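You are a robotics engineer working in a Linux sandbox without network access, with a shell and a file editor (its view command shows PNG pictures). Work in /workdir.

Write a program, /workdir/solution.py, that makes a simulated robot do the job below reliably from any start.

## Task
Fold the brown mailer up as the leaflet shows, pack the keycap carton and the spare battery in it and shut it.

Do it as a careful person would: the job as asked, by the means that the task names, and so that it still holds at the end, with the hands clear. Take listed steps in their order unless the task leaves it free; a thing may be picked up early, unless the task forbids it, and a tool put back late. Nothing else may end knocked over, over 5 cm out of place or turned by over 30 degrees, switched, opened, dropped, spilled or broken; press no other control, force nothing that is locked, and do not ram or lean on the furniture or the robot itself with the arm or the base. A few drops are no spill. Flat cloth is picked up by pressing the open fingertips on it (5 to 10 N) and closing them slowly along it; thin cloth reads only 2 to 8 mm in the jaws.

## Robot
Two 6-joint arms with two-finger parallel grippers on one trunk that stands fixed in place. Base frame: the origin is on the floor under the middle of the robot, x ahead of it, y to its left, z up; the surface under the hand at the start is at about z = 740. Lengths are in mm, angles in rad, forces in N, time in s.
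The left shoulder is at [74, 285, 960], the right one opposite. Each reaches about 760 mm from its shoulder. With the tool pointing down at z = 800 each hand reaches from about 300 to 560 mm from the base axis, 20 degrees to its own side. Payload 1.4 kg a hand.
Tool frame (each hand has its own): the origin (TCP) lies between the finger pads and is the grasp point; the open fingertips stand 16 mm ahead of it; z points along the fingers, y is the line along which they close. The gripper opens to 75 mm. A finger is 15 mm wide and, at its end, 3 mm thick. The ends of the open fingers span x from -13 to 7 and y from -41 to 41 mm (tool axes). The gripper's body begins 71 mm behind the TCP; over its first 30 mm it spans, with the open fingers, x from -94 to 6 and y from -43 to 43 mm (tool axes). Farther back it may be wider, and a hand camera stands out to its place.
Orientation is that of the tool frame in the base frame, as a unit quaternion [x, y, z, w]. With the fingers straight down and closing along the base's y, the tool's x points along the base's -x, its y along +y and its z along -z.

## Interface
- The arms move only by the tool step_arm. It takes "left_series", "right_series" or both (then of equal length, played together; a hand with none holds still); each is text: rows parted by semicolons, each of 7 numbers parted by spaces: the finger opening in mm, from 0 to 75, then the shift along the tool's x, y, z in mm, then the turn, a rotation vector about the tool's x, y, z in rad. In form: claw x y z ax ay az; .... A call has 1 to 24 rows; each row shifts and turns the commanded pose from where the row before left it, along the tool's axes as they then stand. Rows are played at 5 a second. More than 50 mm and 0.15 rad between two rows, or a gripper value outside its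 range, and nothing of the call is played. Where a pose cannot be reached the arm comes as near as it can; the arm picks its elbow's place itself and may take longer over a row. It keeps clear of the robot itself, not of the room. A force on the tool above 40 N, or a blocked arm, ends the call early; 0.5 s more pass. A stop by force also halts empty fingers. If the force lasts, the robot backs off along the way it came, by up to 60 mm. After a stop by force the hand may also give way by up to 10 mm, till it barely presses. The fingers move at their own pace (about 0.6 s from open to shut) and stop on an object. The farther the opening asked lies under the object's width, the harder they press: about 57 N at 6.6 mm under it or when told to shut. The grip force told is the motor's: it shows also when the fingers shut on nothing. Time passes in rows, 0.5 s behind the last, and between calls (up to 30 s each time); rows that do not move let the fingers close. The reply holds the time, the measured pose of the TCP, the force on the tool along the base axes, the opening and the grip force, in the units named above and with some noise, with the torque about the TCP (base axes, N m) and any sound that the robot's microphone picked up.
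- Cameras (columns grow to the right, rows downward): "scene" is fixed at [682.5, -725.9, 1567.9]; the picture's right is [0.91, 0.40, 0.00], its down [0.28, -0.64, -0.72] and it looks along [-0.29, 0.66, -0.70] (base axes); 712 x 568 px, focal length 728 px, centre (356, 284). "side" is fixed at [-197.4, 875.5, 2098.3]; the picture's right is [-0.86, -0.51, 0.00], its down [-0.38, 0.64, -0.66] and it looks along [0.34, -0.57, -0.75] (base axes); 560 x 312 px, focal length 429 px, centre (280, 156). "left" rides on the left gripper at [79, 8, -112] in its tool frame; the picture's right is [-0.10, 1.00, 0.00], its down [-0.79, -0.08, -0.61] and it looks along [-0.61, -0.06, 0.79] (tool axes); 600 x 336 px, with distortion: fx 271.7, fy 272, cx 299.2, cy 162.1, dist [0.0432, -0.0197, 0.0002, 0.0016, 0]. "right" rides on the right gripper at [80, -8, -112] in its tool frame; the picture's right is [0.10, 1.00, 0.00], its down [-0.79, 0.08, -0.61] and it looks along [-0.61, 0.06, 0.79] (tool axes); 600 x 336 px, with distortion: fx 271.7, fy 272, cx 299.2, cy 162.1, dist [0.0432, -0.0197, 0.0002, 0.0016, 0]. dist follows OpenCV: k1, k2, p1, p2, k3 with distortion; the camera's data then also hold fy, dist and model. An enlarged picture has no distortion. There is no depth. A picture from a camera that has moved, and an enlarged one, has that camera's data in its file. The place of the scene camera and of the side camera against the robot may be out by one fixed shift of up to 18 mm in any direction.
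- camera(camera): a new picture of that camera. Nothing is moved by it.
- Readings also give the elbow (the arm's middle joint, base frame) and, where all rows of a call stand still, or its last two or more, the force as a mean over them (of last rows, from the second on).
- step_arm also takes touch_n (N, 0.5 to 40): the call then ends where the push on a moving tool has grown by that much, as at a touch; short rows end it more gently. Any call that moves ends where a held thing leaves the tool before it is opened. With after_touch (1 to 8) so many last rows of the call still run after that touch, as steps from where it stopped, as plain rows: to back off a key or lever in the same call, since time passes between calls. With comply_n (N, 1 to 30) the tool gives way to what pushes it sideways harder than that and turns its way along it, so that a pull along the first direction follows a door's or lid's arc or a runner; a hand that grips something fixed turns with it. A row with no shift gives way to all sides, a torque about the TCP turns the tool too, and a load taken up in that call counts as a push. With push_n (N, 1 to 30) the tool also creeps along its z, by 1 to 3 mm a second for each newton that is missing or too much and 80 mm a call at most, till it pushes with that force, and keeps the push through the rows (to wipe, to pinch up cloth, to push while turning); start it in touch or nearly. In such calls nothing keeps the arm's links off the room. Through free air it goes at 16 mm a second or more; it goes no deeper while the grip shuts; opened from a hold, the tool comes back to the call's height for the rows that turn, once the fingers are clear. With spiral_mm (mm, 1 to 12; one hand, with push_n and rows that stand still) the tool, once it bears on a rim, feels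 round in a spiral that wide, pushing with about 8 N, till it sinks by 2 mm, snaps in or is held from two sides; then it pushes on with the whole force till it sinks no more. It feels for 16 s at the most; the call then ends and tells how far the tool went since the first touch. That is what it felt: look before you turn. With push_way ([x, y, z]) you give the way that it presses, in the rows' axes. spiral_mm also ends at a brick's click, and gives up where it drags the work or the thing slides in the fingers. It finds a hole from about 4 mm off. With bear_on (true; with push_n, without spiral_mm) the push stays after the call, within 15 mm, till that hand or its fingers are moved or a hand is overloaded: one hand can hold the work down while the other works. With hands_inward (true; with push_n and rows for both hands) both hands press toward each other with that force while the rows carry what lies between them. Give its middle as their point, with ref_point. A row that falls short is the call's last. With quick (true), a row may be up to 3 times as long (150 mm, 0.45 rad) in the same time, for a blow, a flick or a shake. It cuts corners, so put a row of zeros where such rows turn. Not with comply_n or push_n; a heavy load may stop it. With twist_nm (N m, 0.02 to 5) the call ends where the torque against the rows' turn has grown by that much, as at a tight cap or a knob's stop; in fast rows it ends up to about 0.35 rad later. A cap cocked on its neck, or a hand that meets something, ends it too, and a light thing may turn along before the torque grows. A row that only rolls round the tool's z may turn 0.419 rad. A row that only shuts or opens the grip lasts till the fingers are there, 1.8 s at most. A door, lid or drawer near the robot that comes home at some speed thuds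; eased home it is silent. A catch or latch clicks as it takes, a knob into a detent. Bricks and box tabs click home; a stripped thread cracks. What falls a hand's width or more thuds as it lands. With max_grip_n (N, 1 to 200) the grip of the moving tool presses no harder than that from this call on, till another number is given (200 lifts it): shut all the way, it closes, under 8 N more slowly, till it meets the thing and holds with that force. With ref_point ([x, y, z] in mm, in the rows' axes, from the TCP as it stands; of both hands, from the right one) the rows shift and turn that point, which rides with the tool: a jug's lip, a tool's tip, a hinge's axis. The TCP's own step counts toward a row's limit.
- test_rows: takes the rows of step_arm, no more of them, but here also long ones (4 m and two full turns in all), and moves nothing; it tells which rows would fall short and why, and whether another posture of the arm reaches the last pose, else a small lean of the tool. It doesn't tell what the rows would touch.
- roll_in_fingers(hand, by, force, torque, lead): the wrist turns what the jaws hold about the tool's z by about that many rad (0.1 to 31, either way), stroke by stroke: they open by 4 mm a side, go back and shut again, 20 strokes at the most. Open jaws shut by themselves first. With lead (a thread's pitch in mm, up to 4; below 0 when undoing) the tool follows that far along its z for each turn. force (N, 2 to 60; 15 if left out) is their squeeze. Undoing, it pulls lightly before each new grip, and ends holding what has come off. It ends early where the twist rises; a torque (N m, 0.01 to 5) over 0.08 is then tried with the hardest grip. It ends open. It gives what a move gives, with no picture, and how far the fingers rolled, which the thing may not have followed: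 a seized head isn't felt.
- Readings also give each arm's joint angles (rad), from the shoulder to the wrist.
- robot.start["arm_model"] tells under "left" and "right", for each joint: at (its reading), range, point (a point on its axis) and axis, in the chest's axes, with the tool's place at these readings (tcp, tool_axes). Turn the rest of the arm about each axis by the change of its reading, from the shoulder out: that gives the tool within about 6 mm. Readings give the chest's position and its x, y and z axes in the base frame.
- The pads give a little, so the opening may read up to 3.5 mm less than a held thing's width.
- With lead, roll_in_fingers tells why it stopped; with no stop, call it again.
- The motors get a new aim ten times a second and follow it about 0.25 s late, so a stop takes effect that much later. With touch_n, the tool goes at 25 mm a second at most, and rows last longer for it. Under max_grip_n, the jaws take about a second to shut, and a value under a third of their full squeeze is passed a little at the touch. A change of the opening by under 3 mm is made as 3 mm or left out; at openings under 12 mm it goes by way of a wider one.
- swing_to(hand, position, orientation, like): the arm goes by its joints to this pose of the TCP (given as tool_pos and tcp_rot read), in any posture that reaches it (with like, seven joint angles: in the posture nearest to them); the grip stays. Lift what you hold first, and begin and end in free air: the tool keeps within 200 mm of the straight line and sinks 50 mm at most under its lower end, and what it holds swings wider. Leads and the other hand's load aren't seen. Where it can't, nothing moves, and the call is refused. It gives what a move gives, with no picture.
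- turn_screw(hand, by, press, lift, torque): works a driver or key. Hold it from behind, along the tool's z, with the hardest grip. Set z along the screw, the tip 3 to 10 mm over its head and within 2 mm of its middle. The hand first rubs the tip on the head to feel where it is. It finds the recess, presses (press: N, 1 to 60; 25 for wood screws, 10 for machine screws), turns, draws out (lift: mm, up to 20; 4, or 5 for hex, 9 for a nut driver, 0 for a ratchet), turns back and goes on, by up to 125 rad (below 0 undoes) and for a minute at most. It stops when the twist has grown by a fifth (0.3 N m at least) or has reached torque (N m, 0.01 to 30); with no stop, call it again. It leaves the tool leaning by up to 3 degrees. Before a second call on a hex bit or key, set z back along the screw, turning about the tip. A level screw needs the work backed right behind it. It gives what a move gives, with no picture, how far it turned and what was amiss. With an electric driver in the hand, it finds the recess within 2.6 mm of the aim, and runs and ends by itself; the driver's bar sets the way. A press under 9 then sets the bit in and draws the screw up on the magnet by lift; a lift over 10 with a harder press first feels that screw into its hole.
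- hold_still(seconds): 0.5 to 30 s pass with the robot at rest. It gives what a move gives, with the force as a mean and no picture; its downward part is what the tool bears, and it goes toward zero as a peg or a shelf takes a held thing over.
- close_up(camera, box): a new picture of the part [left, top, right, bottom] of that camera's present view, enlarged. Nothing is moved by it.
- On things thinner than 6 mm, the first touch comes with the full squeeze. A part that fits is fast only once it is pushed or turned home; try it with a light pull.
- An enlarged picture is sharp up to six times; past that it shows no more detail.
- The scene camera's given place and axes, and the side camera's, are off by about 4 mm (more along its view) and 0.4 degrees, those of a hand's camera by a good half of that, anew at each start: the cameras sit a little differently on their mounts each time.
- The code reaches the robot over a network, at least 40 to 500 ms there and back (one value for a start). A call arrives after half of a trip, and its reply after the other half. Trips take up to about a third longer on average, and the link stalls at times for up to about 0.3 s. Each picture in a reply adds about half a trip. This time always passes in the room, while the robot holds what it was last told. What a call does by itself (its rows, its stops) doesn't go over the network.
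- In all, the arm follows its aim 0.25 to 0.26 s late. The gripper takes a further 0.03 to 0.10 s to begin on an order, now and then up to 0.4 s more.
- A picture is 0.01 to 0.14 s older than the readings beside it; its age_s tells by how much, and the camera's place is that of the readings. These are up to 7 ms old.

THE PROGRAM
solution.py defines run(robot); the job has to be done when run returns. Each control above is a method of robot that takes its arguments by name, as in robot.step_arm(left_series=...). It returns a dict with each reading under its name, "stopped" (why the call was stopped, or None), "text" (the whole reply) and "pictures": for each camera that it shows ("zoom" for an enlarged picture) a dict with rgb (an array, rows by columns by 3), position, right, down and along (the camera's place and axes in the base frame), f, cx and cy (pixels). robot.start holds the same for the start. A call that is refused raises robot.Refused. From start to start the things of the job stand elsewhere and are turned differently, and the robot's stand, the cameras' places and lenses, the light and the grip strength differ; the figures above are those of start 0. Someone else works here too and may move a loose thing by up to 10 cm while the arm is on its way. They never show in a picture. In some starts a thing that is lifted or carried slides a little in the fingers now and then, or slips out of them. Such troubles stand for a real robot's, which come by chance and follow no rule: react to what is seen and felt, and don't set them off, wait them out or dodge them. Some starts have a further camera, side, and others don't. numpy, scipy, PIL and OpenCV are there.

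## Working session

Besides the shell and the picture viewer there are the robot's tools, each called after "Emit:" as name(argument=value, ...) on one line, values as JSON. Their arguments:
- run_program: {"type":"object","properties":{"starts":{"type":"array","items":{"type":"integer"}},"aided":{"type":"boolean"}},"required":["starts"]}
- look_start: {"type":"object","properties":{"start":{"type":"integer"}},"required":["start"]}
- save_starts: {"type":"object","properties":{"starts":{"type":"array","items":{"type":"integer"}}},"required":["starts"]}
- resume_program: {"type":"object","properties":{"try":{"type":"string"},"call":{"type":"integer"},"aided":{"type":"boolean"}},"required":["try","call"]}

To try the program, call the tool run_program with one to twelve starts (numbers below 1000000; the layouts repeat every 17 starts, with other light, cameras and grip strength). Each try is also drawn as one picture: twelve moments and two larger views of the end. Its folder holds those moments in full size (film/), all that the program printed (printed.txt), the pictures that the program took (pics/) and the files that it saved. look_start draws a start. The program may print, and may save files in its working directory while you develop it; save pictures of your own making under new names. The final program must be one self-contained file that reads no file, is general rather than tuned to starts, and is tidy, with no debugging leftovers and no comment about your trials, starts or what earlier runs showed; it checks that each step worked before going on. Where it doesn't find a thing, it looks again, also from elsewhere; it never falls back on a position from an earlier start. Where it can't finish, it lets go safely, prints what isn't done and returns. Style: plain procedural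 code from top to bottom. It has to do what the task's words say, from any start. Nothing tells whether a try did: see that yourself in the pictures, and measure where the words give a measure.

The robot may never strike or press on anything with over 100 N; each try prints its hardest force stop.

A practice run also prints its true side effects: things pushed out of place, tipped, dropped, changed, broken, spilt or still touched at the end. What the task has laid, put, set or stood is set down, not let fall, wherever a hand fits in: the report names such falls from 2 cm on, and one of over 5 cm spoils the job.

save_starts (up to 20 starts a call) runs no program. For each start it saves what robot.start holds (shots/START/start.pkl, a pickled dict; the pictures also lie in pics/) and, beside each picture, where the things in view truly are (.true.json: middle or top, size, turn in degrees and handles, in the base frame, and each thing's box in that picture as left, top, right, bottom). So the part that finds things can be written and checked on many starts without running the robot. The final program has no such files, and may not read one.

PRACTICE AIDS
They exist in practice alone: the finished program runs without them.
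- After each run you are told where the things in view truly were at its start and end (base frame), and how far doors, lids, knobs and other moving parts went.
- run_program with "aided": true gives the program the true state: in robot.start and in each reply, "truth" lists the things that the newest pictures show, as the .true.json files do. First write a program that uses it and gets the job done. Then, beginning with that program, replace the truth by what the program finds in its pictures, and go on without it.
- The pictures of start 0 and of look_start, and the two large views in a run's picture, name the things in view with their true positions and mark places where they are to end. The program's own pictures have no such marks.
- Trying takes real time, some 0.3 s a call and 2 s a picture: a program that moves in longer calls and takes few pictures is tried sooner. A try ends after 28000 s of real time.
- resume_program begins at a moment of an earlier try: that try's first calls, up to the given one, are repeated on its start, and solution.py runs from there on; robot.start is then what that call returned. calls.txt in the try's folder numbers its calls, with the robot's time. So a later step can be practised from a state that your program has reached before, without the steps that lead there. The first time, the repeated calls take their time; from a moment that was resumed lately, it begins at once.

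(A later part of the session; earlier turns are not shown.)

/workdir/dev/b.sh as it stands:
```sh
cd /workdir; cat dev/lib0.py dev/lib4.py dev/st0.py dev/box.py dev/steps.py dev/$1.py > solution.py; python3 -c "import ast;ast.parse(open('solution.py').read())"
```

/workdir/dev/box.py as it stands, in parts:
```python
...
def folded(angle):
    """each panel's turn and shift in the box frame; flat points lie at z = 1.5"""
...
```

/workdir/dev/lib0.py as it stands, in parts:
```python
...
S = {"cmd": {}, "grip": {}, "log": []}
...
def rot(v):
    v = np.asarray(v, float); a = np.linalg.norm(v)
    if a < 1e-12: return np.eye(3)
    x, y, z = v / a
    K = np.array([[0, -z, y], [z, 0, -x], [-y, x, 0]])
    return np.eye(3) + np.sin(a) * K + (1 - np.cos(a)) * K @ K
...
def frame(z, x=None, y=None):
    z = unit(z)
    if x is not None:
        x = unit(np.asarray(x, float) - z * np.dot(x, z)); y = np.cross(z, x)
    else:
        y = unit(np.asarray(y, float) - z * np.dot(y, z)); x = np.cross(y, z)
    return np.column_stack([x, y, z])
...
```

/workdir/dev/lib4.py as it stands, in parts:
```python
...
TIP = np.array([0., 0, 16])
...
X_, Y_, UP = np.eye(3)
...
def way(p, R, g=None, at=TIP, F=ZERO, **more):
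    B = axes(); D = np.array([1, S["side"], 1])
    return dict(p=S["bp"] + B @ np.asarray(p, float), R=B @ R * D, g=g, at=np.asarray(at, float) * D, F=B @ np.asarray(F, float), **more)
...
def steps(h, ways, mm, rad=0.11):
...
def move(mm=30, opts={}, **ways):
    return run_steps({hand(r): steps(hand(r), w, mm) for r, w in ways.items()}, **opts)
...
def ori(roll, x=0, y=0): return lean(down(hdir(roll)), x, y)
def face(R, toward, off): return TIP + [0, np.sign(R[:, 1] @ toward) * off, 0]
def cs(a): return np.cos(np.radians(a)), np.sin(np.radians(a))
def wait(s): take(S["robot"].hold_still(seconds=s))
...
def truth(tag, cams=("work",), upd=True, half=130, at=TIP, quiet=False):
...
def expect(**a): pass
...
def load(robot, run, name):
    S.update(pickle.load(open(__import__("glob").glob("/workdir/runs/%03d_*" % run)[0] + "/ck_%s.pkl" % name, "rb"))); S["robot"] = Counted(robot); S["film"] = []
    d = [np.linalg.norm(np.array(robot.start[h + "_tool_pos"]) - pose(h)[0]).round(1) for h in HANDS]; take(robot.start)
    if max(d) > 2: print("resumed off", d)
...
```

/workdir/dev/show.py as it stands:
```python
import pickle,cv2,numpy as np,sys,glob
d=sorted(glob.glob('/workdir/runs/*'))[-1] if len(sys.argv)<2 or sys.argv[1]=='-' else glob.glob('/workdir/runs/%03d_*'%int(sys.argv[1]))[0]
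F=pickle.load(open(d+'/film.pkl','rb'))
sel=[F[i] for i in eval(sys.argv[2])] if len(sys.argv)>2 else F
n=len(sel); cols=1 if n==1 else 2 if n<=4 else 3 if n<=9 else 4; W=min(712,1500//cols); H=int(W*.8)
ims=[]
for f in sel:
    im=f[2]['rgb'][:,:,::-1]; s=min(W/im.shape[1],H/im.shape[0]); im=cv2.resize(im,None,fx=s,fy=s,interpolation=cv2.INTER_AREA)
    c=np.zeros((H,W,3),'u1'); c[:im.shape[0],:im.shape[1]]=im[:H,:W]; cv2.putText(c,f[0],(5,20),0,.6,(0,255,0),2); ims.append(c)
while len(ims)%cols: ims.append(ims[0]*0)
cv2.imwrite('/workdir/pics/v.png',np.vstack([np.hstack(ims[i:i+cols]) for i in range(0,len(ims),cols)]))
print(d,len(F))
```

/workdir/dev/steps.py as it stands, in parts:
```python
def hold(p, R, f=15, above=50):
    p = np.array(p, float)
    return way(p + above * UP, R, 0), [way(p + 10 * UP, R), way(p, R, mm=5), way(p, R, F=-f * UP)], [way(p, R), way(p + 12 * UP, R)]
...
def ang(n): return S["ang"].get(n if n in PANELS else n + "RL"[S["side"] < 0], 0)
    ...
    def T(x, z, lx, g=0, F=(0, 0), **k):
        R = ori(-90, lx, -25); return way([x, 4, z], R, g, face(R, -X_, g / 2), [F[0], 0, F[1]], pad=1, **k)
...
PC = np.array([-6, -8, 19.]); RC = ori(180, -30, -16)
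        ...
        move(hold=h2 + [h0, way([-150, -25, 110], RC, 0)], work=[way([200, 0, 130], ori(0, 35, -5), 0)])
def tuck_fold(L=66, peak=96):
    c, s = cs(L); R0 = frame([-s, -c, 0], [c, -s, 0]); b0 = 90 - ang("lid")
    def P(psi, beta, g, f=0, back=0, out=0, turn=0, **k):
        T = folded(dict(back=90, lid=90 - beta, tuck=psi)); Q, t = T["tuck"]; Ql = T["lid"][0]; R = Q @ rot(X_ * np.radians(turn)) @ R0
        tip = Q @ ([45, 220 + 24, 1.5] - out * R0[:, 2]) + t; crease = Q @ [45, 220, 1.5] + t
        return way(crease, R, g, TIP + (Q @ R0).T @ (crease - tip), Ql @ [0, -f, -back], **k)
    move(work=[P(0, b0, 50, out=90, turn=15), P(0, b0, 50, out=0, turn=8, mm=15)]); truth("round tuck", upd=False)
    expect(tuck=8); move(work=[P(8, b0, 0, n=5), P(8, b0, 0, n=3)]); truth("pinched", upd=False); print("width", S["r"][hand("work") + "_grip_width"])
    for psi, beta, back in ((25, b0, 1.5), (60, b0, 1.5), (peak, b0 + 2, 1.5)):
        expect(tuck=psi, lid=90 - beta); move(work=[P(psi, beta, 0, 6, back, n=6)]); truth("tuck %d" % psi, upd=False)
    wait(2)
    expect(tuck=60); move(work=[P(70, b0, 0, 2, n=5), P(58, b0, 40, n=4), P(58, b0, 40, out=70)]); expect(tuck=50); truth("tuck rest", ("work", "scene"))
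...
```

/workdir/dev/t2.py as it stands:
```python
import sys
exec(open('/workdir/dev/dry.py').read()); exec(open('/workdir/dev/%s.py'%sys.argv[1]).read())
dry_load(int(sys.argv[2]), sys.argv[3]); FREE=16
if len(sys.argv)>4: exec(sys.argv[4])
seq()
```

Emit:
resume_program(try="061_start0", call=328, aided=true)

```text
start 0: the program ran to its end; ended at 609 s after 63 calls; force stops 0; side effects: spares box flap is still touched; picture: runs/062_start0/film.png
truly, at the start (base frame, mm): brown mailer middle [357.0, -96.0, 741.0], turned -88.0 degrees; keycap carton middle [335.0, -398.0, 748.0], turned -5.0 degrees; brown mailer inside top [361.0, -96.0, 743.0], turned -88.0 degrees; spare battery middle [322.0, 237.0, 749.0], turned -27.0 degrees; brown mailer left front ear middle [271.0, 10.0, 741.0], turned to -0.0 degrees (shut 90.0, open 0.0); brown mailer left outer wall middle [354.0, 23.0, 741.0], turned to -0.0 degrees (shut 90.0, open 0.0); brown mailer left wall top middle [353.0, 56.0, 741.0], turned to 0.0 degrees (shut 90.0, open 0.0); brown mailer left inner wall middle [352.0, 90.0, 741.0], turned to 0.0 degrees (shut 90.0, open 0.0); brown mailer front wall middle [273.0, -99.0, 741.0], turned to 0.0 degrees (shut 90.0, open 0.0); brown mailer left back ear middle [437.0, 15.0, 741.0], turned to 0.0 degrees (shut 90.0, open 0.0); brown mailer back wall middle [442.0, -94.0, 741.0], turned to -0.0 degrees (shut 90.0, open 0.0); brown mailer right front ear middle [277.0, -207.0, 741.0], turned to -0.0 degrees (shut 90.0, open 0.0); brown mailer left lid wing middle [522.0, 8.0, 741.0], turned to 0.0 degrees (shut 90.0, open 0.0); brown mailer right outer wall middle [360.0, -215.0, 741.0], turned to -0.0 degrees (shut 90.0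, open 0.0); brown mailer lid middle [524.0, -92.0, 741.0], turned to -0.0 degrees (shut 90.0, open 0.0); brown mailer right back ear middle [443.0, -203.0, 741.0], turned to 0.0 degrees (shut 90.0, open 0.0)
truly, at the end (base frame, mm): brown mailer middle [376.0, 8.0, 741.0], turned -91.0 degrees; keycap carton middle [379.0, -20.0, 751.0], turned 88.0 degrees; brown mailer inside top [380.0, 8.0, 743.0], turned -91.0 degrees; spare battery middle [380.0, 56.0, 752.0], turned 0.0 degrees; brown mailer tuck flap middle [310.0, 9.0, 842.0], turned to 46.5 degrees (shut 90.0, open 0.0); brown mailer right lid wing middle [370.0, -70.0, 807.0], turned to 88.3 degrees (shut 90.0, open 0.0); brown mailer lid middle [382.0, 8.0, 827.0], turned to 61.3 degrees (shut 90.0, open 0.0); brown mailer right wall top middle [374.0, -77.0, 803.0], turned to 88.9 degrees (shut 90.0, open 0.0); brown mailer front wall middle [322.0, 9.0, 772.0], turned to 90.6 degrees (shut 90.0, open 0.0); brown mailer right outer wall middle [374.0, -81.0, 772.0], turned to 89.6 degrees (shut 90.0, open 0.0); brown mailer left wall top middle [378.0, 93.0, 803.0], turned to 82.5 degrees (shut 90.0, open 0.0); brown mailer left lid wing middle [373.0, 85.0, 807.0], turned to 88.3 degrees (shut 90.0, open 0.0); brown mailer back wall middle [429.0, 7.0, 772.0], turned to 91.0 degrees (shut 90.0, open 0.0); brown mailer left outer wall middle [378.0, 96.0, 772.0], turned to 89.6 degrees (shut 90.0, open 0.0); brown mailer left inner wall middle [377.0, 89.0, 773.0], turned to 96.8 degrees (shut 90.0, open 0.0); brown mailer left front ear middle [348.0, 93.0, 770.0], turned to 89.5 degrees (shut 90.0, open 0.0)
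truly, parts that move: brown mailer left front ear turns from 90 (shut) to 0 (open) degrees: -0 at the start, -0 to 89.5 on the way, 89.5 at the end; brown mailer left outer wall turns from 90 (shut) to 0 (open) degrees: -0 at the start, -0 to 89.6 on the way, 89.6 at the end; brown mailer left wall top turns from 90 (shut) to 0 (open) degrees: 0 at the start, 0 to 82.5 on the way, 82.5 at the end; brown mailer left inner wall turns from 90 (shut) to 0 (open) degrees: 0 at the start, 0 to 97.1 on the way, 96.8 at the end; brown mailer front wall turns from 90 (shut) to 0 (open) degrees: 0 at the start, 0 to 90.9 on the way, 90.6 at the end; brown mailer left back ear turns from 90 (shut) to 0 (open) degrees: 0 at the start, 0 to 0 on the way, 0 at the end; brown mailer back wall turns from 90 (shut) to 0 (open) degrees: -0 at the start, -0 to 91.3 on the way, 91 at the end; brown mailer right front ear turns from 90 (shut) to 0 (open) degrees: -0 at the start, -0 to 89.5 on the way, 89.5 at the end
[round tuck t=552 #332] box [0 0 0] +0 wingL=84 | H -199 -10 108 (-1 -0 2 |3|) W 45 92 185 (0.4 -0.1 0.3)
[pinched t=555 #334] box [0 0 1] +0 lid=-17 tuck=4 | H -199 -9 108 (-1 -0 2 |3|) W 44 92 183 (0.6 0.0 0.4)
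width 2.1
[tuck 25 t=557 #336] box [-1  1  0] +0 lid=-14 tuck=15 | H -198 -9 108 (-1 -0 2 |3|) W 45 80 184 (-0.9 0.8 -5.8)
[tuck 60 t=559 #338] box [0 0 0] +0 lid=-16 tuck=55 | H -198 -9 108 (-1 -0 2 |3|) W 46 70 179 (-0.6 -0.2 -6.3)
[tuck 96 t=561 #340] box [0 0 0] +0 lid=-21 tuck=94 | H -198 -9 109 (-0 -0 2 |3|) W 45 69 167 (-1.1 0.2 -6.9)
[tuck rest t=567 #344] box [-1 -1  0] +0 lid=-19 tuck=52 | H -197 -8 109 (-0 -0 2 |3|) W 111 59 203 (-0.7 0.4 -0.3)
[over tuck t=571 #347] box [0 0 0] +0  | H -197 -8 109 (-0 -0 2 |3|) W 23 96 214 (-0.3 -0.1 -0.5)
[down t=572 #350] box [0 0 0] +0 lid=-9 tuck=71 | H -197 -8 109 (-0 -0 2 |2|) W 27 46 181 (-0.4 -0.3 -2.0)
[down t=574 #353] box [0 0 0] +0 lid=7 tuck=52 | H -197 -8 109 (-1 -0 2 |2|) W 30 42 165 (-1.1 -0.3 -4.8)
[down t=576 #356] box [0 0 0] +0 lid=22 | H -197 -8 109 (-0 -0 2 |2|) W 30 17 158 (-1.5 0.4 -5.7)
[down t=577 #359] box [0 0 0] +0 lid=27 | H -197 -8 109 (-0 -0 2 |2|) W 30 8 154 (-2.6 -0.2 -7.5)
[down t=579 #362] box [-2  2  0] +0 wingL=88 lid=50 wingR=88 | H -197 -7 108 (-1 -0 2 |2|) W 28 -22 129 (-1.3 0.7 -4.7)
[down t=581 #365] box [-1  6  0] +2 lid=72 | H -197 -7 108 (-1 -0 2 |2|) W 31 -37 93 (0.4 0.9 -1.7)
[down t=582 #368] box [-1 11  0] +5 lid=80 | H -197 -7 108 (-1 -0 2 |1|) W 37 -49 70 (0.3 0.4 -1.9)
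[down t=583 #371] box [-1 11  0] +5 lid=86 tuck=45 | H -197 -7 108 (-1 -0 2 |2|) W 38 -54 63 (-0.1 -0.8 -4.4)
[shut t=585 #374] box [-3  4  0] +1  | H -197 -7 108 (-1 -0 2 |3|) W 34 8 66 (-0.8 -1.3 -5.5)
[shut t=586 #377] box [-3  4  0] +1  | H -197 -7 108 (-1 -0 2 |3|) W 34 8 66 (-1.8 -0.5 -5.9)
[shut t=588 #380] box [-4  0  0] +0  | H -197 -7 108 (-1 -0 2 |2|) W 33 2 66 (-1.7 -1.3 -7.1)
[shut t=589 #383] box [-4  0  0] +0  | H -197 -7 108 (-1 -0 2 |2|) W 34 0 63 (-1.4 -1.3 -10.5)
[free t=597 #387] box [-11  -4   0] -1 lid=62 tuck=46 | H -185 -6 108 (-1 -0 2 |2|) W 30 -44 105 (0.9 -0.2 0.7)
[end t=608 #391] box [0 0 0] +0  | H -185 -6 108 (-1 -0 2 |2|) W 30 -43 106 (0.9 -0.2 0.6)
```

```bash
cd /workdir && python3 - <<'EOF'
import pickle
F=pickle.load(open('runs/062_start0/film.pkl','rb'))
print([(i,f[0],f[1]) for i,f in enumerate(F)])
EOF
python3 dev/show.py - "[6,8,10,12,16,18,22,32,-1]"
```

```text
[(0, 'round tuck', 'right'), (1, 'pinched', 'right'), (2, 'tuck 25', 'right'), (3, 'tuck 60', 'right'), (4, 'tuck 96', 'right'), (5, 'tuck rest', 'right'), (6, 'tuck rest', 'scene'), (7, 'over tuck', 'right'), (8, 'down', 'left'), (9, 'down', 'right'), (10, 'down', 'left'), (11, 'down', 'right'), (12, 'down', 'left'), (13, 'down', 'right'), (14, 'down', 'left'), (15, 'down', 'right'), (16, 'down', 'left'), (17, 'down', 'right'), (18, 'down', 'left'), (19, 'down', 'right'), (20, 'down', 'left'), (21, 'down', 'right'), (22, 'down', 'left'), (23, 'down', 'right'), (24, 'shut', 'left'), (25, 'shut', 'right'), (26, 'shut', 'left'), (27, 'shut', 'right'), (28, 'shut', 'left'), (29, 'shut', 'right'), (30, 'shut', 'left'), (31, 'shut', 'right'), (32, 'free', 'left'), (33, 'free', 'right'), (34, 'end', 'left'), (35, 'end', 'right'), (36, 'end', 'scene')]
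/workdir/runs/062_start0 37
```

View /workdir/pics/v.png

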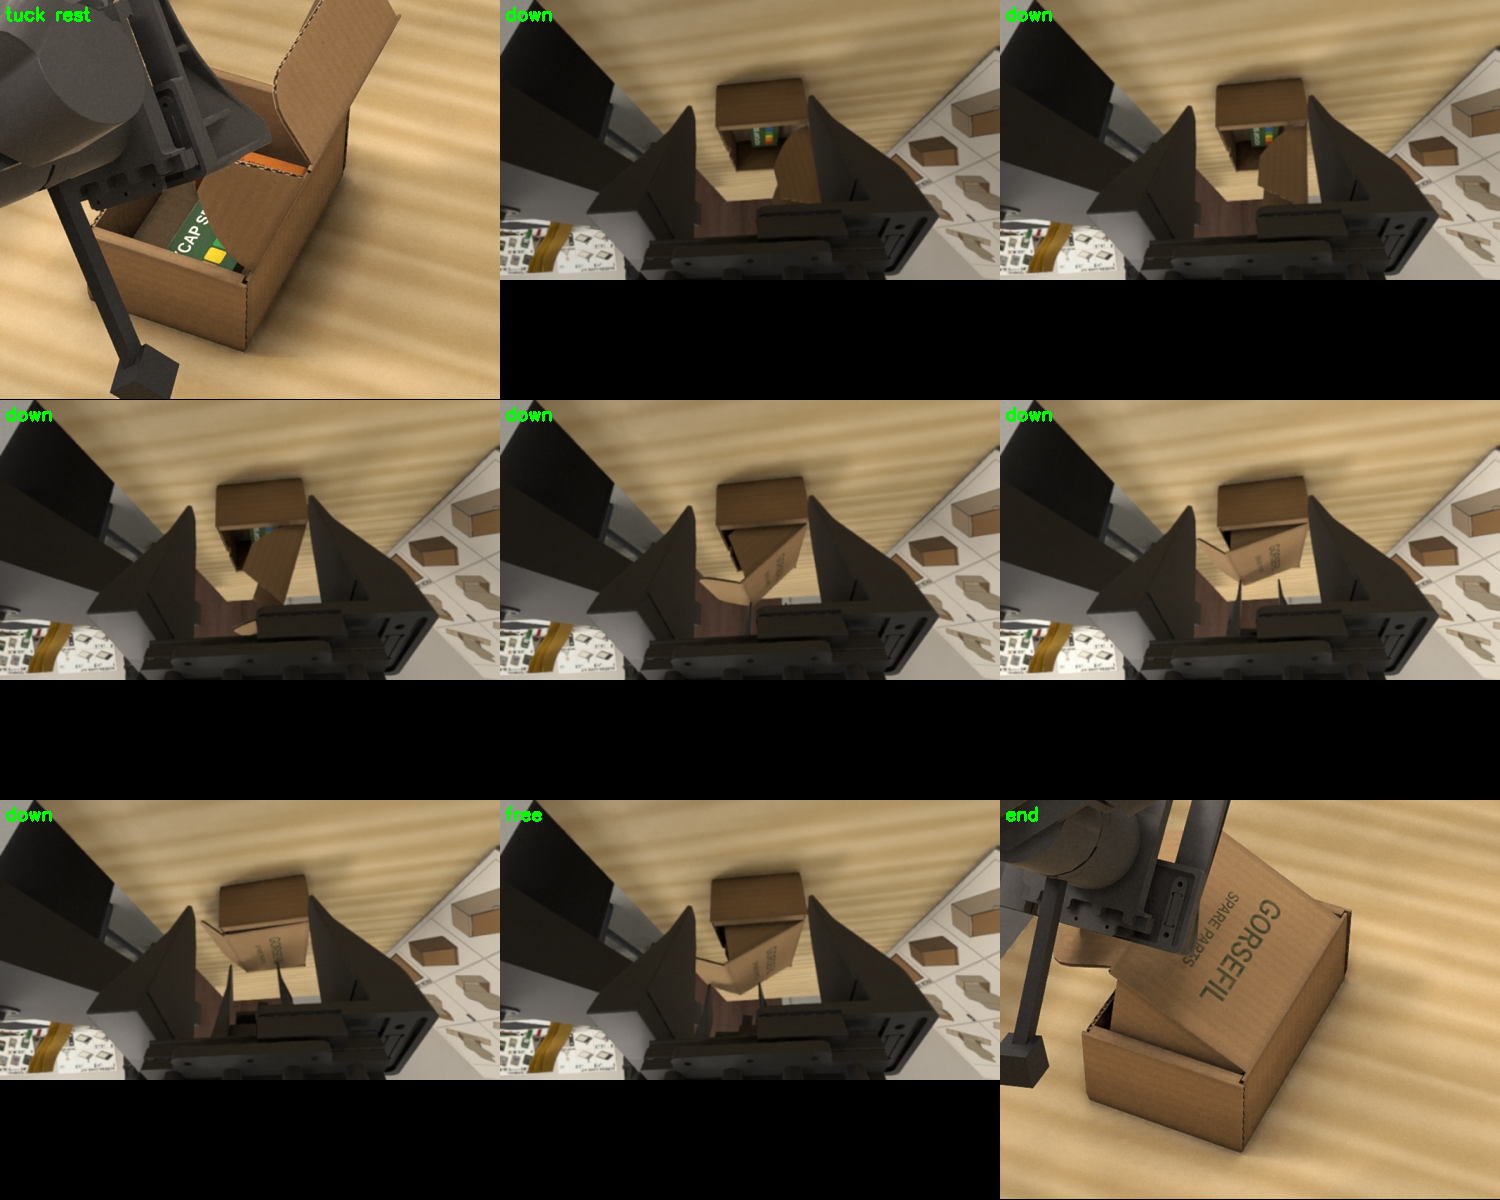

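```bash
cd /workdir && python3 - <<'EOF'
s=open('dev/steps.py').read()
i=s.index('def tuck_fold(')
s=s[:i]+'''RV = ori(0, 45, -3)
def V(beta, psi, r=42, mt=.2, ml=.15, up=0, g=None, dy=0, fy=0, **k):
    c, s = cs(beta); c2, s2 = cs(beta - psi); C = np.array([20, 54 - 105 * c, 62.5 + 105 * s]); nt = np.array([0, s2, c2]); nl = np.array([0, s, c])
    p = C + r * np.array([0, -c2, s2]) + 1.5 * nt; sr = min(105, (p[2] - 62.5 - 1.5 * c) / s); gap = 54 - sr * c + 1.5 * s - p[1]
    g = g or min(75, gap); nf = mt / r * 1000; nr = max(0, ml - nf * (r + 105 * cs(psi)[0]) / 1000) / sr * 1000
    return way(p + [0, dy, up], RV, g, face(RV, -Y_, g / 2) + [6.5, 0, 0], -nf * nt - nr * nl + fy * Y_, pad=1, **k)
def tuck_fold(L=66, peak=97):
    c, s = cs(L); R0 = frame([-s, -c, 0], [c, -s, 0]); b0 = 90 - ang("lid")
    def P(psi, beta, g, f=0, back=0, out=0, turn=0, **k):
        S["side"] = -1; T = folded(dict(back=90, lid=90 - beta, tuck=psi)); Q, t = T["tuck"]; Ql = T["lid"][0]; R = Q @ rot(X_ * np.radians(turn)) @ R0
        tip = Q @ ([50, 220 + 26, 1.5] - out * R0[:, 2]) + t; crease = Q @ [50, 220, 1.5] + t
        w = way(crease, R, g, TIP + (Q @ R0).T @ (crease - tip), Ql @ [0, -f, -back], **k); S["side"] = 1
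        return w
    move(left=[P(0, b0, 50, out=90, turn=15), P(0, b0, 50, out=0, turn=8, mm=15)]); truth("round tuck", ("left",), upd=False)
    expect(tuck=8); move(left=[P(8, b0, 0, n=5), P(8, b0, 0, n=3)]); truth("pinched", ("left",), upd=False); print("width", S["r"]["left_grip_width"])
    expect(tuck=peak); move(left=[P(25, b0, 0, 6, 1.5, n=4), P(60, b0, 0, 6, 1.5, n=6), P(peak, b0 + 2, 0, 6, 1.5, n=6)]); truth("tuck peak", ("left",), upd=False)
    b = b0 + 2
    move(right=[V(b, peak, 36, 0, 0, up=30, g=52, dy=-25), V(b, peak, 36, 0, 0, up=10, g=52, mm=15)]); truth("over tuck", ("left", "right"), upd=False)
    move(right=[V(b, peak + 3, 36, .17, 0, g=52, fy=1, n=5)], left=[P(peak, b, 0, 2, 0, n=5)]); truth("taken", ("left",), upd=False)
    move(left=[P(peak, b, 12, n=4), P(peak, b, 12, out=45, mm=12), P(80, b, 12, out=80)]); truth("left out", ("left", "right"), upd=False)
def shut():
    expect(tuck=112); move(mm=8, right=[V(106, 116, 38, ml=0, g=46, fy=.5)]); truth("116", ("left", "right"), upd=False)
    move(left=[way([-200, -10, 120], ori(180, -40, -10), 75)])
    for w in (V(95, 112), V(80, 110), V(60, 108), V(46, 112), V(37, 116, 43), V(29, 113, 39, mt=.15)):
        move(mm=10, work=[w]); truth("down", ("hold",), upd=False, at=w["at"])
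    Rr = lambda Y, beta, f, **k: way([20, Y, 64 + (54 - Y) * np.tan(np.radians(beta))], RV, 75, face(RV, Y_, 37.5) + [6.5, 0, 0], -f * np.array([0, *cs(beta)[::-1]]), pad=1, **k)
    for w in (Rr(22, 20, 6), Rr(10, 10, 5), Rr(-10, 0, 6), Rr(-10, 0, 10)):
        move(mm=6, work=[w]); truth("shut", ("hold",), upd=False, at=w["at"])
    wait(5); move(work=[Rr(-10, 0, 0), Rr(-10, 50, 0, mm=10)]); truth("free", ("hold", "work")); wait(10); truth("end", ("hold", "work", "scene"))
'''
open('dev/steps.py','w').write(s)
EOF
cat > dev/e26.py <<'EOF'
def seq(**k):
    h0, h1, h2 = hold(PC, RC, 17, 75); move(hold=h2 + [h0, way([-150, -25, 110], RC, 0)], work=[way([200, 0, 130], ori(0, 35, -5), 0)])
    S["ang"].update(lid=-20, wingL=84, wingR=86)
    move(hold=[way([-150, -10, 170], ori(180, -40, -10), 50)], work=[way([200, 0, 200], ori(0, 40, -10), 50)])
    tuck_fold(**k)
    shut()
def main(robot):
    load(robot, 61, 328); seq()
EOF
python3 dev/t2.py e26 61 328 | grep -v '^\[' | head -20; sh dev/b.sh e26
```

```text
  line 2 rows 14       r:front 8@0
  line 4 rows 3       
  line 209 rows 11       
  line 210 rows 8       l:tuck -1@4
width 63.0
  line 211 rows 16       l:tuck -1@14 l:wingL 4@15
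  line 213 rows 9       
  line 214 rows 5 l-lim0.23(j3)      l:tuck -0@0 l:wingL 4@0 r:tuck 9@4
  line 215 rows 11 l-lim0.16(j3)      l:tuck -1@0 l:wingL 0@2
  line 217 rows 3       r:tuck 9@2 r:lid 9@2
  line 218 rows 10       
  line 220 rows 3       r:tuck 8@2
  line 220 rows 3       r:tuck -0@2
  line 220 rows 4       r:tuck -1@0
  line 220 rows 3       r:tuck -0@0 r:wingR 3@2
  line 220 rows 2       r:tuck -1@0 r:wingR -1@0
  line 220 rows 1       r:tuck -1@0 r:wingR -0@0
  line 223 rows 2       r:tuck -1@0 r:wingR -0@0
  line 223 rows 3       r:wingR -0@0 r:tuck -0@0
  line 223 rows 4       r:wingR 0@0 r:tuck 7@0
```

Emit:
resume_program(try="061_start0", call=328, aided=true)

```text
start 0: the program ran to its end; ended at 606 s after 48 calls; force stops 0; side effects: spares box lid is still touched; picture: runs/063_start0/film.png
truly, at the start (base frame, mm): brown mailer middle [357.0, -96.0, 741.0], turned -88.0 degrees; keycap carton middle [335.0, -398.0, 748.0], turned -5.0 degrees; brown mailer inside top [361.0, -96.0, 743.0], turned -88.0 degrees; spare battery middle [322.0, 237.0, 749.0], turned -27.0 degrees; brown mailer left front ear middle [271.0, 10.0, 741.0], turned to -0.0 degrees (shut 90.0, open 0.0); brown mailer left outer wall middle [354.0, 23.0, 741.0], turned to -0.0 degrees (shut 90.0, open 0.0); brown mailer left wall top middle [353.0, 56.0, 741.0], turned to 0.0 degrees (shut 90.0, open 0.0); brown mailer left inner wall middle [352.0, 90.0, 741.0], turned to 0.0 degrees (shut 90.0, open 0.0); brown mailer front wall middle [273.0, -99.0, 741.0], turned to 0.0 degrees (shut 90.0, open 0.0); brown mailer left back ear middle [437.0, 15.0, 741.0], turned to 0.0 degrees (shut 90.0, open 0.0); brown mailer back wall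 middle [442.0, -94.0, 741.0], turned to -0.0 degrees (shut 90.0, open 0.0); brown mailer right front ear middle [277.0, -207.0, 741.0], turned to -0.0 degrees (shut 90.0, open 0.0); brown mailer left lid wing middle [522.0, 8.0, 741.0], turned to 0.0 degrees (shut 90.0, open 0.0); brown mailer right outer wall middle [360.0, -215.0, 741.0], turned to -0.0 degrees (shut 90.0, open 0.0); brown mailer lid middle [524.0, -92.0, 741.0], turned to -0.0 degrees (shut 90.0, open 0.0); brown mailer right back ear middle [443.0, -203.0, 741.0], turned to 0.0 degrees (shut 90.0, open 0.0)
truly, at the end (base frame, mm): brown mailer middle [325.0, 8.0, 741.0], turned -97.0 degrees; keycap carton middle [324.0, -21.0, 751.0], turned 82.0 degrees; brown mailer tuck flap middle [344.0, 5.0, 915.0], turned to 67.5 degrees (shut 90.0, open 0.0); brown mailer right lid wing middle [342.0, -74.0, 853.0], turned to 85.9 degrees (shut 90.0, open 0.0); brown mailer lid middle [373.0, 2.0, 855.0], turned to 3.2 degrees (shut 90.0, open 0.0); brown mailer right wall top middle [314.0, -77.0, 803.0], turned to 88.7 degrees (shut 90.0, open 0.0); brown mailer left lid wing middle [362.0, 86.0, 854.0], turned to 76.9 degrees (shut 90.0, open 0.0); brown mailer right inner wall middle [315.0, -73.0, 773.0], turned to 90.6 degrees (shut 90.0, open 0.0); brown mailer right outer wall middle [314.0, -80.0, 772.0], turned to 89.6 degrees (shut 90.0, open 0.0); brown mailer back wall middle [378.0, 1.0, 772.0], turned to 91.0 degrees (shut 90.0, open 0.0); brown mailer left wall top middle [335.0, 92.0, 803.0], turned to 82.2 degrees (shut 90.0, open 0.0); brown mailer front wall middle [271.0, 14.0, 772.0], turned to 90.3 degrees (shut 90.0, open 0.0); brown mailer left outer wall middle [335.0,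 96.0, 772.0], turned to 89.6 degrees (shut 90.0, open 0.0); mailer leaflet middle [756.0, -99.0, 873.0], turned -86.0 degrees
truly, parts that move: brown mailer left front ear turns from 90 (shut) to 0 (open) degrees: -0 at the start, -0 to 89.5 on the way, 89.5 at the end; brown mailer left outer wall turns from 90 (shut) to 0 (open) degrees: -0 at the start, -0 to 89.6 on the way, 89.6 at the end; brown mailer left wall top turns from 90 (shut) to 0 (open) degrees: 0 at the start, 0 to 82.2 on the way, 82.2 at the end; brown mailer left inner wall turns from 90 (shut) to 0 (open) degrees: 0 at the start, 0 to 97.1 on the way, 97 at the end; brown mailer front wall turns from 90 (shut) to 0 (open) degrees: 0 at the start, 0 to 90.4 on the way, 90.3 at the end; brown mailer left back ear turns from 90 (shut) to 0 (open) degrees: 0 at the start, 0 to 89.5 on the way, 89.5 at the end; brown mailer back wall turns from 90 (shut) to 0 (open) degrees: -0 at the start, -0 to 91.3 on the way, 91 at the end; brown mailer right front ear turns from 90 (shut) to 0 (open) degrees: -0 at the start, -0 to 89.5 on the way, 89.5 at the end
[round tuck t=552 #332] box [0 0 0] +0 wingL=84 | H -49 95 184 (-1 -0 0 |3|) W 152 -12 170 (-0.6 0.3 -0.8)
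[pinched t=555 #334] box [0 1 0] +0 lid=-19 tuck=7 | H -49 95 183 (-1 -0 0 |3|) W 152 -11 170 (-0.6 0.3 -0.9)
width 2.1
[tuck peak t=559 #336] box [0 1 0] +0 lid=-22 tuck=97 | H -50 70 164 (-1 -2 -6 |8|) W 152 -11 170 (-0.7 0.3 -1.1)
[over tuck t=562 #339] box [0 1 0] +0  | H -50 69 164 (-1 -2 -6 |8|) W 16 84 187 (0.1 -0.2 0.3)
[taken t=564 #341] box [0 1 0] +0  | H -50 70 166 (-1 -2 -2 |3|) W 18 91 175 (-0.3 -0.5 -4.4)
[left out t=567 #344] box [0 1 0] +0 wingL=77 lid=-14 tuck=92 | H -123 46 191 (-1 -2 0 |4|) W 17 92 175 (-0.1 -0.7 -4.1)
[116 t=568 #347] box [0 1 0] +0 lid=-12 tuck=95 | H -123 46 191 (-1 -2 0 |2|) W 16 85 175 (-0.9 -0.1 -6.3)
[down t=573 #350] box [0 1 0] +0 lid=-4 tuck=113 | H -199 -11 117 (-1 -1 2 |3|) W 19 20 153 (0.9 -0.1 -3.3)
[down t=574 #352] box [0 1 0] +0 lid=8 tuck=114 | H -199 -11 117 (-1 -1 2 |4|) W 23 2 143 (0.0 0.3 -3.2)
[down t=576 #354] box [0 1 0] +0 lid=17 tuck=119 | H -199 -10 118 (-1 -1 2 |3|) W 22 -14 125 (-0.3 0.2 -3.5)
[down t=578 #356] box [0 0 0] +0 lid=15 tuck=112 | H -199 -10 118 (-1 -1 2 |3|) W 22 -15 103 (-0.0 -0.6 -2.2)
[down t=579 #358] box [ 0 -1  1] +0 lid=11 tuck=84 | H -199 -10 118 (-1 -1 2 |4|) W 22 -18 93 (-1.5 -0.9 -5.0)
[down t=581 #360] box [-1  0  6] +0 tilt 5 lid=16 tuck=87 | H -199 -10 118 (-1 -1 2 |3|) W 21 -16 90 (-2.7 -2.1 -8.0)
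[shut t=582 #362] box [-1  0  0] +0 lid=12 tuck=81 | H -199 -10 118 (-1 -1 2 |3|) W 24 41 99 (-6.8 0.9 -15.3)
[shut t=584 #364] box [-6 -4  0] +0 lid=15 | H -199 -10 118 (-1 -1 2 |2|) W 19 37 99 (-4.5 -0.6 -11.3)
[shut t=585 #366] box [-6 -4  0] +0 lid=19 | H -199 -9 118 (-1 -1 2 |3|) W 19 33 98 (-4.9 -0.6 -13.5)
[shut t=586 #368] box [-6 -4  0] +0  | H -199 -9 118 (-1 -1 2 |3|) W 20 32 96 (-4.7 -0.6 -16.4)
[free t=595 #372] box [-11 -56   0] -7 lid=3 tuck=68 | H -192 24 118 (-1 -1 1 |2|) W 25 12 144 (0.2 -0.1 0.5)
[end t=606 #376] box [0 0 0] +0  | H -193 25 118 (-1 -1 1 |3|) W 24 12 145 (0.3 -0.1 0.7)
```

```bash
cd /workdir && python3 - <<'EOF'
s=open('dev/steps.py').read()
s=s.replace("def tuck_fold(L=66, peak=97)","def tuck_fold(L=50, peak=97)")
s=s.replace("tip = Q @ ([50, 220 + 26, 1.5] - out * R0[:, 2]) + t; crease = Q @ [50, 220, 1.5] + t","tip = Q @ ([36, 220 + 31, 1.5] - out * R0[:, 2]) + t; crease = Q @ [36, 220, 1.5] + t")
s=s.replace("V(b, peak, 36, 0, 0, up=30, g=52, dy=-25), V(b, peak, 36, 0, 0, up=10, g=52, mm=15)","V(b, peak, 44, 0, 0, up=30, g=58, dy=-25), V(b, peak, 44, 0, 0, up=10, g=58, mm=15)")
s=s.replace("V(b, peak + 3, 36, .17, 0, g=52, fy=1, n=5)","V(b, peak + 3, 44, .17, 0, g=58, fy=.5, n=5)")
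s=s.replace("move(left=[P(peak, b, 12, n=4), P(peak, b, 12, out=45, mm=12), P(80, b, 12, out=80)])","move(left=[P(peak, b, 18, n=4), P(peak, b, 18, out=45, mm=12), P(80, b, 18, out=60)])")
s=s.replace("V(106, 116, 38, ml=0, g=46, fy=.5)","V(104, 112, 42, ml=0, g=48, fy=.3)")
open('dev/steps.py','w').write(s)
EOF
python3 dev/t2.py e26 61 328 | grep -v '^\[' | head -12; sh dev/b.sh e26
```

```text
  line 2 rows 14       r:front 8@0
  line 4 rows 3       
  line 209 rows 11 l-lim0.16(j3)      
  line 210 rows 8       l:tuck -1@4
width 63.0
  line 211 rows 16    dq10.1/14.9l   l:tuck -1@14 l:wingL 2@15
  line 213 rows 9       
  line 214 rows 5  gap45@4     l:tuck -0@0 l:wingL 2@0 r:tuck 9@4
  line 215 rows 11 l-lim0.19(j3) gap44@2     l:tuck -1@0 l:wingL 1@4
  line 217 rows 3       
  line 218 rows 9       
  line 220 rows 2       r:tuck 8@1
```

Emit:
resume_program(try="061_start0", call=328, aided=true)

```text
start 0: the program ran to its end; ended at 605 s after 48 calls; force stops 0; side effects: spares box flap is still touched; picture: runs/064_start0/film.png
truly, at the start (base frame, mm): brown mailer middle [357.0, -96.0, 741.0], turned -88.0 degrees; keycap carton middle [335.0, -398.0, 748.0], turned -5.0 degrees; brown mailer inside top [361.0, -96.0, 743.0], turned -88.0 degrees; spare battery middle [322.0, 237.0, 749.0], turned -27.0 degrees; brown mailer left front ear middle [271.0, 10.0, 741.0], turned to -0.0 degrees (shut 90.0, open 0.0); brown mailer left outer wall middle [354.0, 23.0, 741.0], turned to -0.0 degrees (shut 90.0, open 0.0); brown mailer left wall top middle [353.0, 56.0, 741.0], turned to 0.0 degrees (shut 90.0, open 0.0); brown mailer left inner wall middle [352.0, 90.0, 741.0], turned to 0.0 degrees (shut 90.0, open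 0.0); brown mailer front wall middle [273.0, -99.0, 741.0], turned to 0.0 degrees (shut 90.0, open 0.0); brown mailer left back ear middle [437.0, 15.0, 741.0], turned to 0.0 degrees (shut 90.0, open 0.0); brown mailer back wall middle [442.0, -94.0, 741.0], turned to -0.0 degrees (shut 90.0, open 0.0); brown mailer right front ear middle [277.0, -207.0, 741.0], turned to -0.0 degrees (shut 90.0, open 0.0); brown mailer left lid wing middle [522.0, 8.0, 741.0], turned to 0.0 degrees (shut 90.0, open 0.0); brown mailer right outer wall middle [360.0, -215.0, 741.0], turned to -0.0 degrees (shut 90.0, open 0.0); brown mailer lid middle [524.0, -92.0, 741.0], turned to -0.0 degrees (shut 90.0, open 0.0); brown mailer right back ear middle [443.0, -203.0, 741.0], turned to 0.0 degrees (shut 90.0, open 0.0)
truly, at the end (base frame, mm): brown mailer middle [329.0, -22.0, 741.0], turned -104.0 degrees; keycap carton middle [328.0, -50.0, 751.0], turned 75.0 degrees; brown mailer inside top [333.0, -23.0, 743.0], turned -104.0 degrees; spare battery middle [346.0, 24.0, 752.0], turned -13.0 degrees; brown mailer lid middle [404.0, -40.0, 850.0], turned to -24.3 degrees (shut 90.0, open 0.0); brown mailer tuck flap middle [413.0, -43.0, 921.0], turned to 52.0 degrees (shut 90.0, open 0.0); brown mailer right lid wing middle [366.0, -119.0, 859.0], turned to 68.8 degrees (shut 90.0, open 0.0); brown mailer left lid wing middle [403.0, 42.0, 860.0], turned to 83.6 degrees (shut 90.0, open 0.0); brown mailer right wall top middle [309.0, -105.0, 803.0], turned to 88.5 degrees (shut 90.0, open 0.0); brown mailer left wall top middle [349.0, 61.0, 803.0], turned to 82.3 degrees (shut 90.0, open 0.0); brown mailer back wall middle [382.0, -35.0, 772.0], turned to 89.4 degrees (shut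 90.0, open 0.0); brown mailer front wall middle [277.0, -9.0, 772.0], turned to 89.4 degrees (shut 90.0, open 0.0); brown mailer right inner wall middle [310.0, -101.0, 773.0], turned to 90.8 degrees (shut 90.0, open 0.0); brown mailer right outer wall middle [308.0, -108.0, 772.0], turned to 89.5 degrees (shut 90.0, open 0.0); brown mailer right back ear middle [339.0, -112.0, 771.0], turned to 89.5 degrees (shut 90.0, open 0.0); brown mailer left inner wall middle [349.0, 57.0, 773.0], turned to 97.0 degrees (shut 90.0, open 0.0)
truly, parts that move: brown mailer left front ear turns from 90 (shut) to 0 (open) degrees: -0 at the start, -0 to 89.5 on the way, 89.5 at the end; brown mailer left outer wall turns from 90 (shut) to 0 (open) degrees: -0 at the start, -0 to 89.6 on the way, 89.6 at the end; brown mailer left wall top turns from 90 (shut) to 0 (open) degrees: 0 at the start, 0 to 82.3 on the way, 82.3 at the end; brown mailer left inner wall turns from 90 (shut) to 0 (open) degrees: 0 at the start, 0 to 97.1 on the way, 97 at the end; brown mailer front wall turns from 90 (shut) to 0 (open) degrees: 0 at the start, 0 to 90.4 on the way, 89.4 at the end; brown mailer left back ear turns from 90 (shut) to 0 (open) degrees: 0 at the start, 0 to 89.5 on the way, 89.5 at the end; brown mailer back wall turns from 90 (shut) to 0 (open) degrees: -0 at the start, -0 to 90.7 on the way, 89.4 at the end; brown mailer right front ear turns from 90 (shut) to 0 (open) degrees: -0 at the start, -0 to 89.5 on the way, 89.5 at the end
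[round tuck t=552 #332] box [0 0 0] +0 wingL=84 | H -35 98 192 (-1 -1 1 |4|) W 152 -12 170 (-0.6 0.3 -0.8)
[pinched t=555 #334] box [0 1 0] +0 tuck=9 | H -34 99 189 (-1 -1 0 |6|) W 152 -11 170 (-0.7 0.4 -0.9)
width 2.1
[tuck peak t=559 #336] box [0 0 0] +0 lid=-23 tuck=98 | H -36 64 165 (-2 -3 -6 |7|) W 152 -11 170 (-0.7 0.3 -1.1)
[over tuck t=561 #339] box [0 0 0] +0  | H -36 64 165 (-2 -4 -6 |8|) W 17 79 190 (-0.3 -0.1 -0.0)
[taken t=563 #341] box [ 0 -1  0] +1 lid=-25 tuck=100 | H -36 66 166 (-2 -4 -1 |2|) W 18 77 177 (-1.1 0.6 -4.5)
[left out t=567 #344] box [ 0 -1  0] +1 tuck=103 | H -80 35 196 (-4 -5 3 |4|) W 19 76 174 (-0.4 0.3 -3.6)
[116 t=568 #347] box [ 0 -1  0] +1 lid=-23 tuck=116 | H -80 35 196 (-4 -5 3 |3|) W 18 68 163 (-0.0 0.3 -3.5)
[down t=572 #350] box [ 0 -1  0] +1 lid=-16 tuck=110 | H -199 -10 118 (-1 -1 2 |3|) W 22 33 160 (-0.3 -1.5 -4.8)
[down t=574 #352] box [ 0 -1  0] +1 lid=-12 | H -199 -10 118 (-1 -1 2 |4|) W 21 26 158 (-1.4 -1.8 -5.7)
[down t=576 #354] box [1 1 0] +1 lid=-22 tuck=71 | H -200 -10 119 (-1 -1 2 |4|) W 24 -11 127 (-0.7 -0.2 -3.0)
[down t=577 #356] box [1 1 0] +1 wingR=76 | H -199 -9 119 (-1 -1 2 |4|) W 28 -24 92 (0.1 -0.2 -0.2)
[down t=578 #358] box [1 1 0] +1 wingR=64 | H -199 -9 119 (-1 -1 2 |3|) W 34 -37 69 (0.3 -0.3 0.0)
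[down t=579 #360] box [1 1 0] +2 wingR=60 | H -199 -9 119 (-1 -0 2 |3|) W 35 -47 59 (0.1 -0.6 -1.0)
[shut t=581 #362] box [ 11 -32   0] -8 back=90 front=89 wingR=67 | H -199 -9 119 (-1 -1 2 |3|) W 40 -10 49 (-0.9 -0.2 -2.8)
[shut t=582 #364] box [ 12 -35   0] -9 wingR=69 | H -199 -9 119 (-1 -1 2 |3|) W 40 -15 47 (-1.0 0.2 -1.6)
[shut t=584 #366] box [ 14 -45   0] -14 lid=-21 | H -199 -9 119 (-1 -1 2 |3|) W 41 -27 43 (-1.2 0.2 -3.3)
[shut t=585 #368] box [ 18 -55   0] -16 innerR=91 topR=88 | H -200 -9 119 (-1 -1 1 |4|) W 53 -41 29 (-0.7 -0.2 -3.4)
[free t=594 #372] box [ 19 -52   0] -14 lid=-24 tuck=52 | H -222 -11 119 (-0 -1 1 |2|) W -4 0 142 (0.9 0.1 1.3)
[end t=605 #376] box [0 0 0] +0  | H -223 -10 120 (-0 -1 1 |3|) W -5 1 143 (0.7 0.1 0.9)
```

```bash
cd /workdir && python3 - <<'EOF'
s=open('dev/steps.py').read()
i=s.index('RV = ori(0, 45, -3)'); j=s.index('def tuck_fold(')
s=s[:i]+'''RV = ori(0, 45, -3)
def V(beta, psi, r, sr, mt=.2, ml=.18, up=0, gap=0, dy=0, fy=0, L=55, **k):
    c, s = cs(beta); c2, s2 = cs(beta - psi); H = np.array([12, 54, 62.5]); a = np.array([0, -c, s]); nt = np.array([0, s2, c2]); nl = np.array([0, s, c])
    p = H + 105 * a + r * np.array([0, -c2, s2]) + 1.5 * nt; y = H + sr * a + (1.5 + gap) * nl - p
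    z = ori(0, L, -3)[:, 2]; y[0] = -(y @ z) / z[0]; R = frame(z, y=-y); g = min(75, np.linalg.norm(y))
    nf = mt / r * 1000; nr = max(0, ml - nf * (r + 105 * cs(psi)[0]) / 1000) / sr * 1000
    return way(p + [0, dy, up], R, g, face(R, -Y_, g / 2) + [6.5, 0, 0], -nf * nt - nr * nl + fy * Y_, pad=1, **k)
'''+s[j:]
s=s.replace("V(b, peak, 44, 0, 0, up=30, g=58, dy=-25), V(b, peak, 44, 0, 0, up=10, g=58, mm=15)","V(b, peak, 44, 100, 0, 0, up=50, gap=16, dy=-15), V(b, peak, 44, 100, 0, 0, up=35, gap=16), V(b, peak, 44, 100, 0, 0, up=10, gap=16, mm=15)")
s=s.replace("V(b, peak + 3, 44, .17, 0, g=58, fy=.5, n=5)","V(b, peak + 3, 44, 92, .17, 0, gap=12, fy=.5, n=5)")
s=s.replace("V(104, 112, 42, ml=0, g=48, fy=.3)","V(109, 112, 42, 78, ml=0, gap=2)")
s=s.replace("(V(95, 112), V(80, 110), V(60, 108), V(46, 112), V(37, 116, 43), V(29, 113, 39, mt=.15))","(V(97, 112, 42, 70), V(80, 112, 42, 56), V(62, 112, 42, 42), V(48, 113, 42, 36, L=50), V(37, 116, 42, 34, L=45), V(28, 113, 40, 32, mt=.15, L=45))")
s=s.replace("Rr = lambda Y, beta, f, **k: way([20,","Rr = lambda Y, beta, f, **k: way([14,")
open('dev/steps.py','w').write(s)
EOF
python3 dev/t2.py e26 61 328 "_m=move
def move(**k):
    _m(**k); print(S['grip']['right'].__round__(), np.round(S['q']['right'],2).tolist())" | grep -v '^\[' | tail -36; sh dev/b.sh e26
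```

```text
50 [0.22, 0.02, 2.11, 0.67, 0.94, -1.23]
width 63.0
  line 3 rows 16    dq10.1/14.9l   l:tuck -1@14 l:wingL 2@15
50 [0.22, 0.02, 2.11, 0.67, 0.94, -1.23]
  line 3 rows 9  gap43@8     
64 [0.34, 0.58, 1.48, 0.58, 0.71, -0.48]
  line 3 rows 5  gap39@4     l:tuck -0@0 l:wingL 2@0 r:tuck 8@4 r:lid 10@4
61 [0.33, 0.6, 1.52, 0.54, 0.71, -0.38]
  line 3 rows 11 l-lim0.19(j3) gap38@2 CMD45@2    l:tuck -1@0 l:wingL 1@4
61 [0.33, 0.6, 1.52, 0.54, 0.71, -0.38]
  line 3 rows 2       r:lid -0@1 r:tuck -0@0
49 [0.33, 0.59, 1.58, 0.48, 0.71, -0.26]
  line 3 rows 9       
49 [0.33, 0.59, 1.58, 0.48, 0.71, -0.26]
  line 3 rows 3       r:tuck -1@2 r:lid -1@0 r:wingR 1@2
50 [0.35, 0.52, 1.71, 0.4, 0.72, -0.26]
  line 3 rows 3       r:tuck -1@2 r:wingR -1@2 r:lid 6@0
58 [0.38, 0.46, 1.86, 0.29, 0.73, -0.29]
  line 3 rows 4       r:wingR -1@2 r:tuck -1@0
66 [0.41, 0.42, 1.99, 0.16, 0.74, -0.41]
  line 3 rows 3       r:tuck -1@0 r:wingR -1@2
69 [0.47, 0.41, 2.03, 0.16, 0.85, -0.59]
  line 3 rows 3       r:tuck -1@0 r:wingR -0@0
67 [0.54, 0.4, 2.04, 0.18, 0.95, -0.78]
  line 3 rows 2       r:tuck -1@1 r:wingR 3@0
71 [0.57, 0.4, 2.09, 0.11, 0.96, -0.91]
  line 3 rows 2       r:tuck -1@1 r:wingR 2@1
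75 [0.56, 0.39, 2.11, 0.11, 0.96, -0.83]
  line 3 rows 3       r:tuck -0@0 r:wingR 2@0
75 [0.58, 0.37, 2.17, 0.06, 0.97, -0.81]
  line 3 rows 4       r:wingR 3@0 r:tuck 7@0
75 [0.62, 0.34, 2.26, -0.02, 0.99, -0.77]
  line 3 rows 1       
75 [0.62, 0.34, 2.26, -0.02, 0.99, -0.77]
  line 3 rows 11       
75 [0.62, 0.16, 2.12, 0.3, 0.99, -0.77]
```

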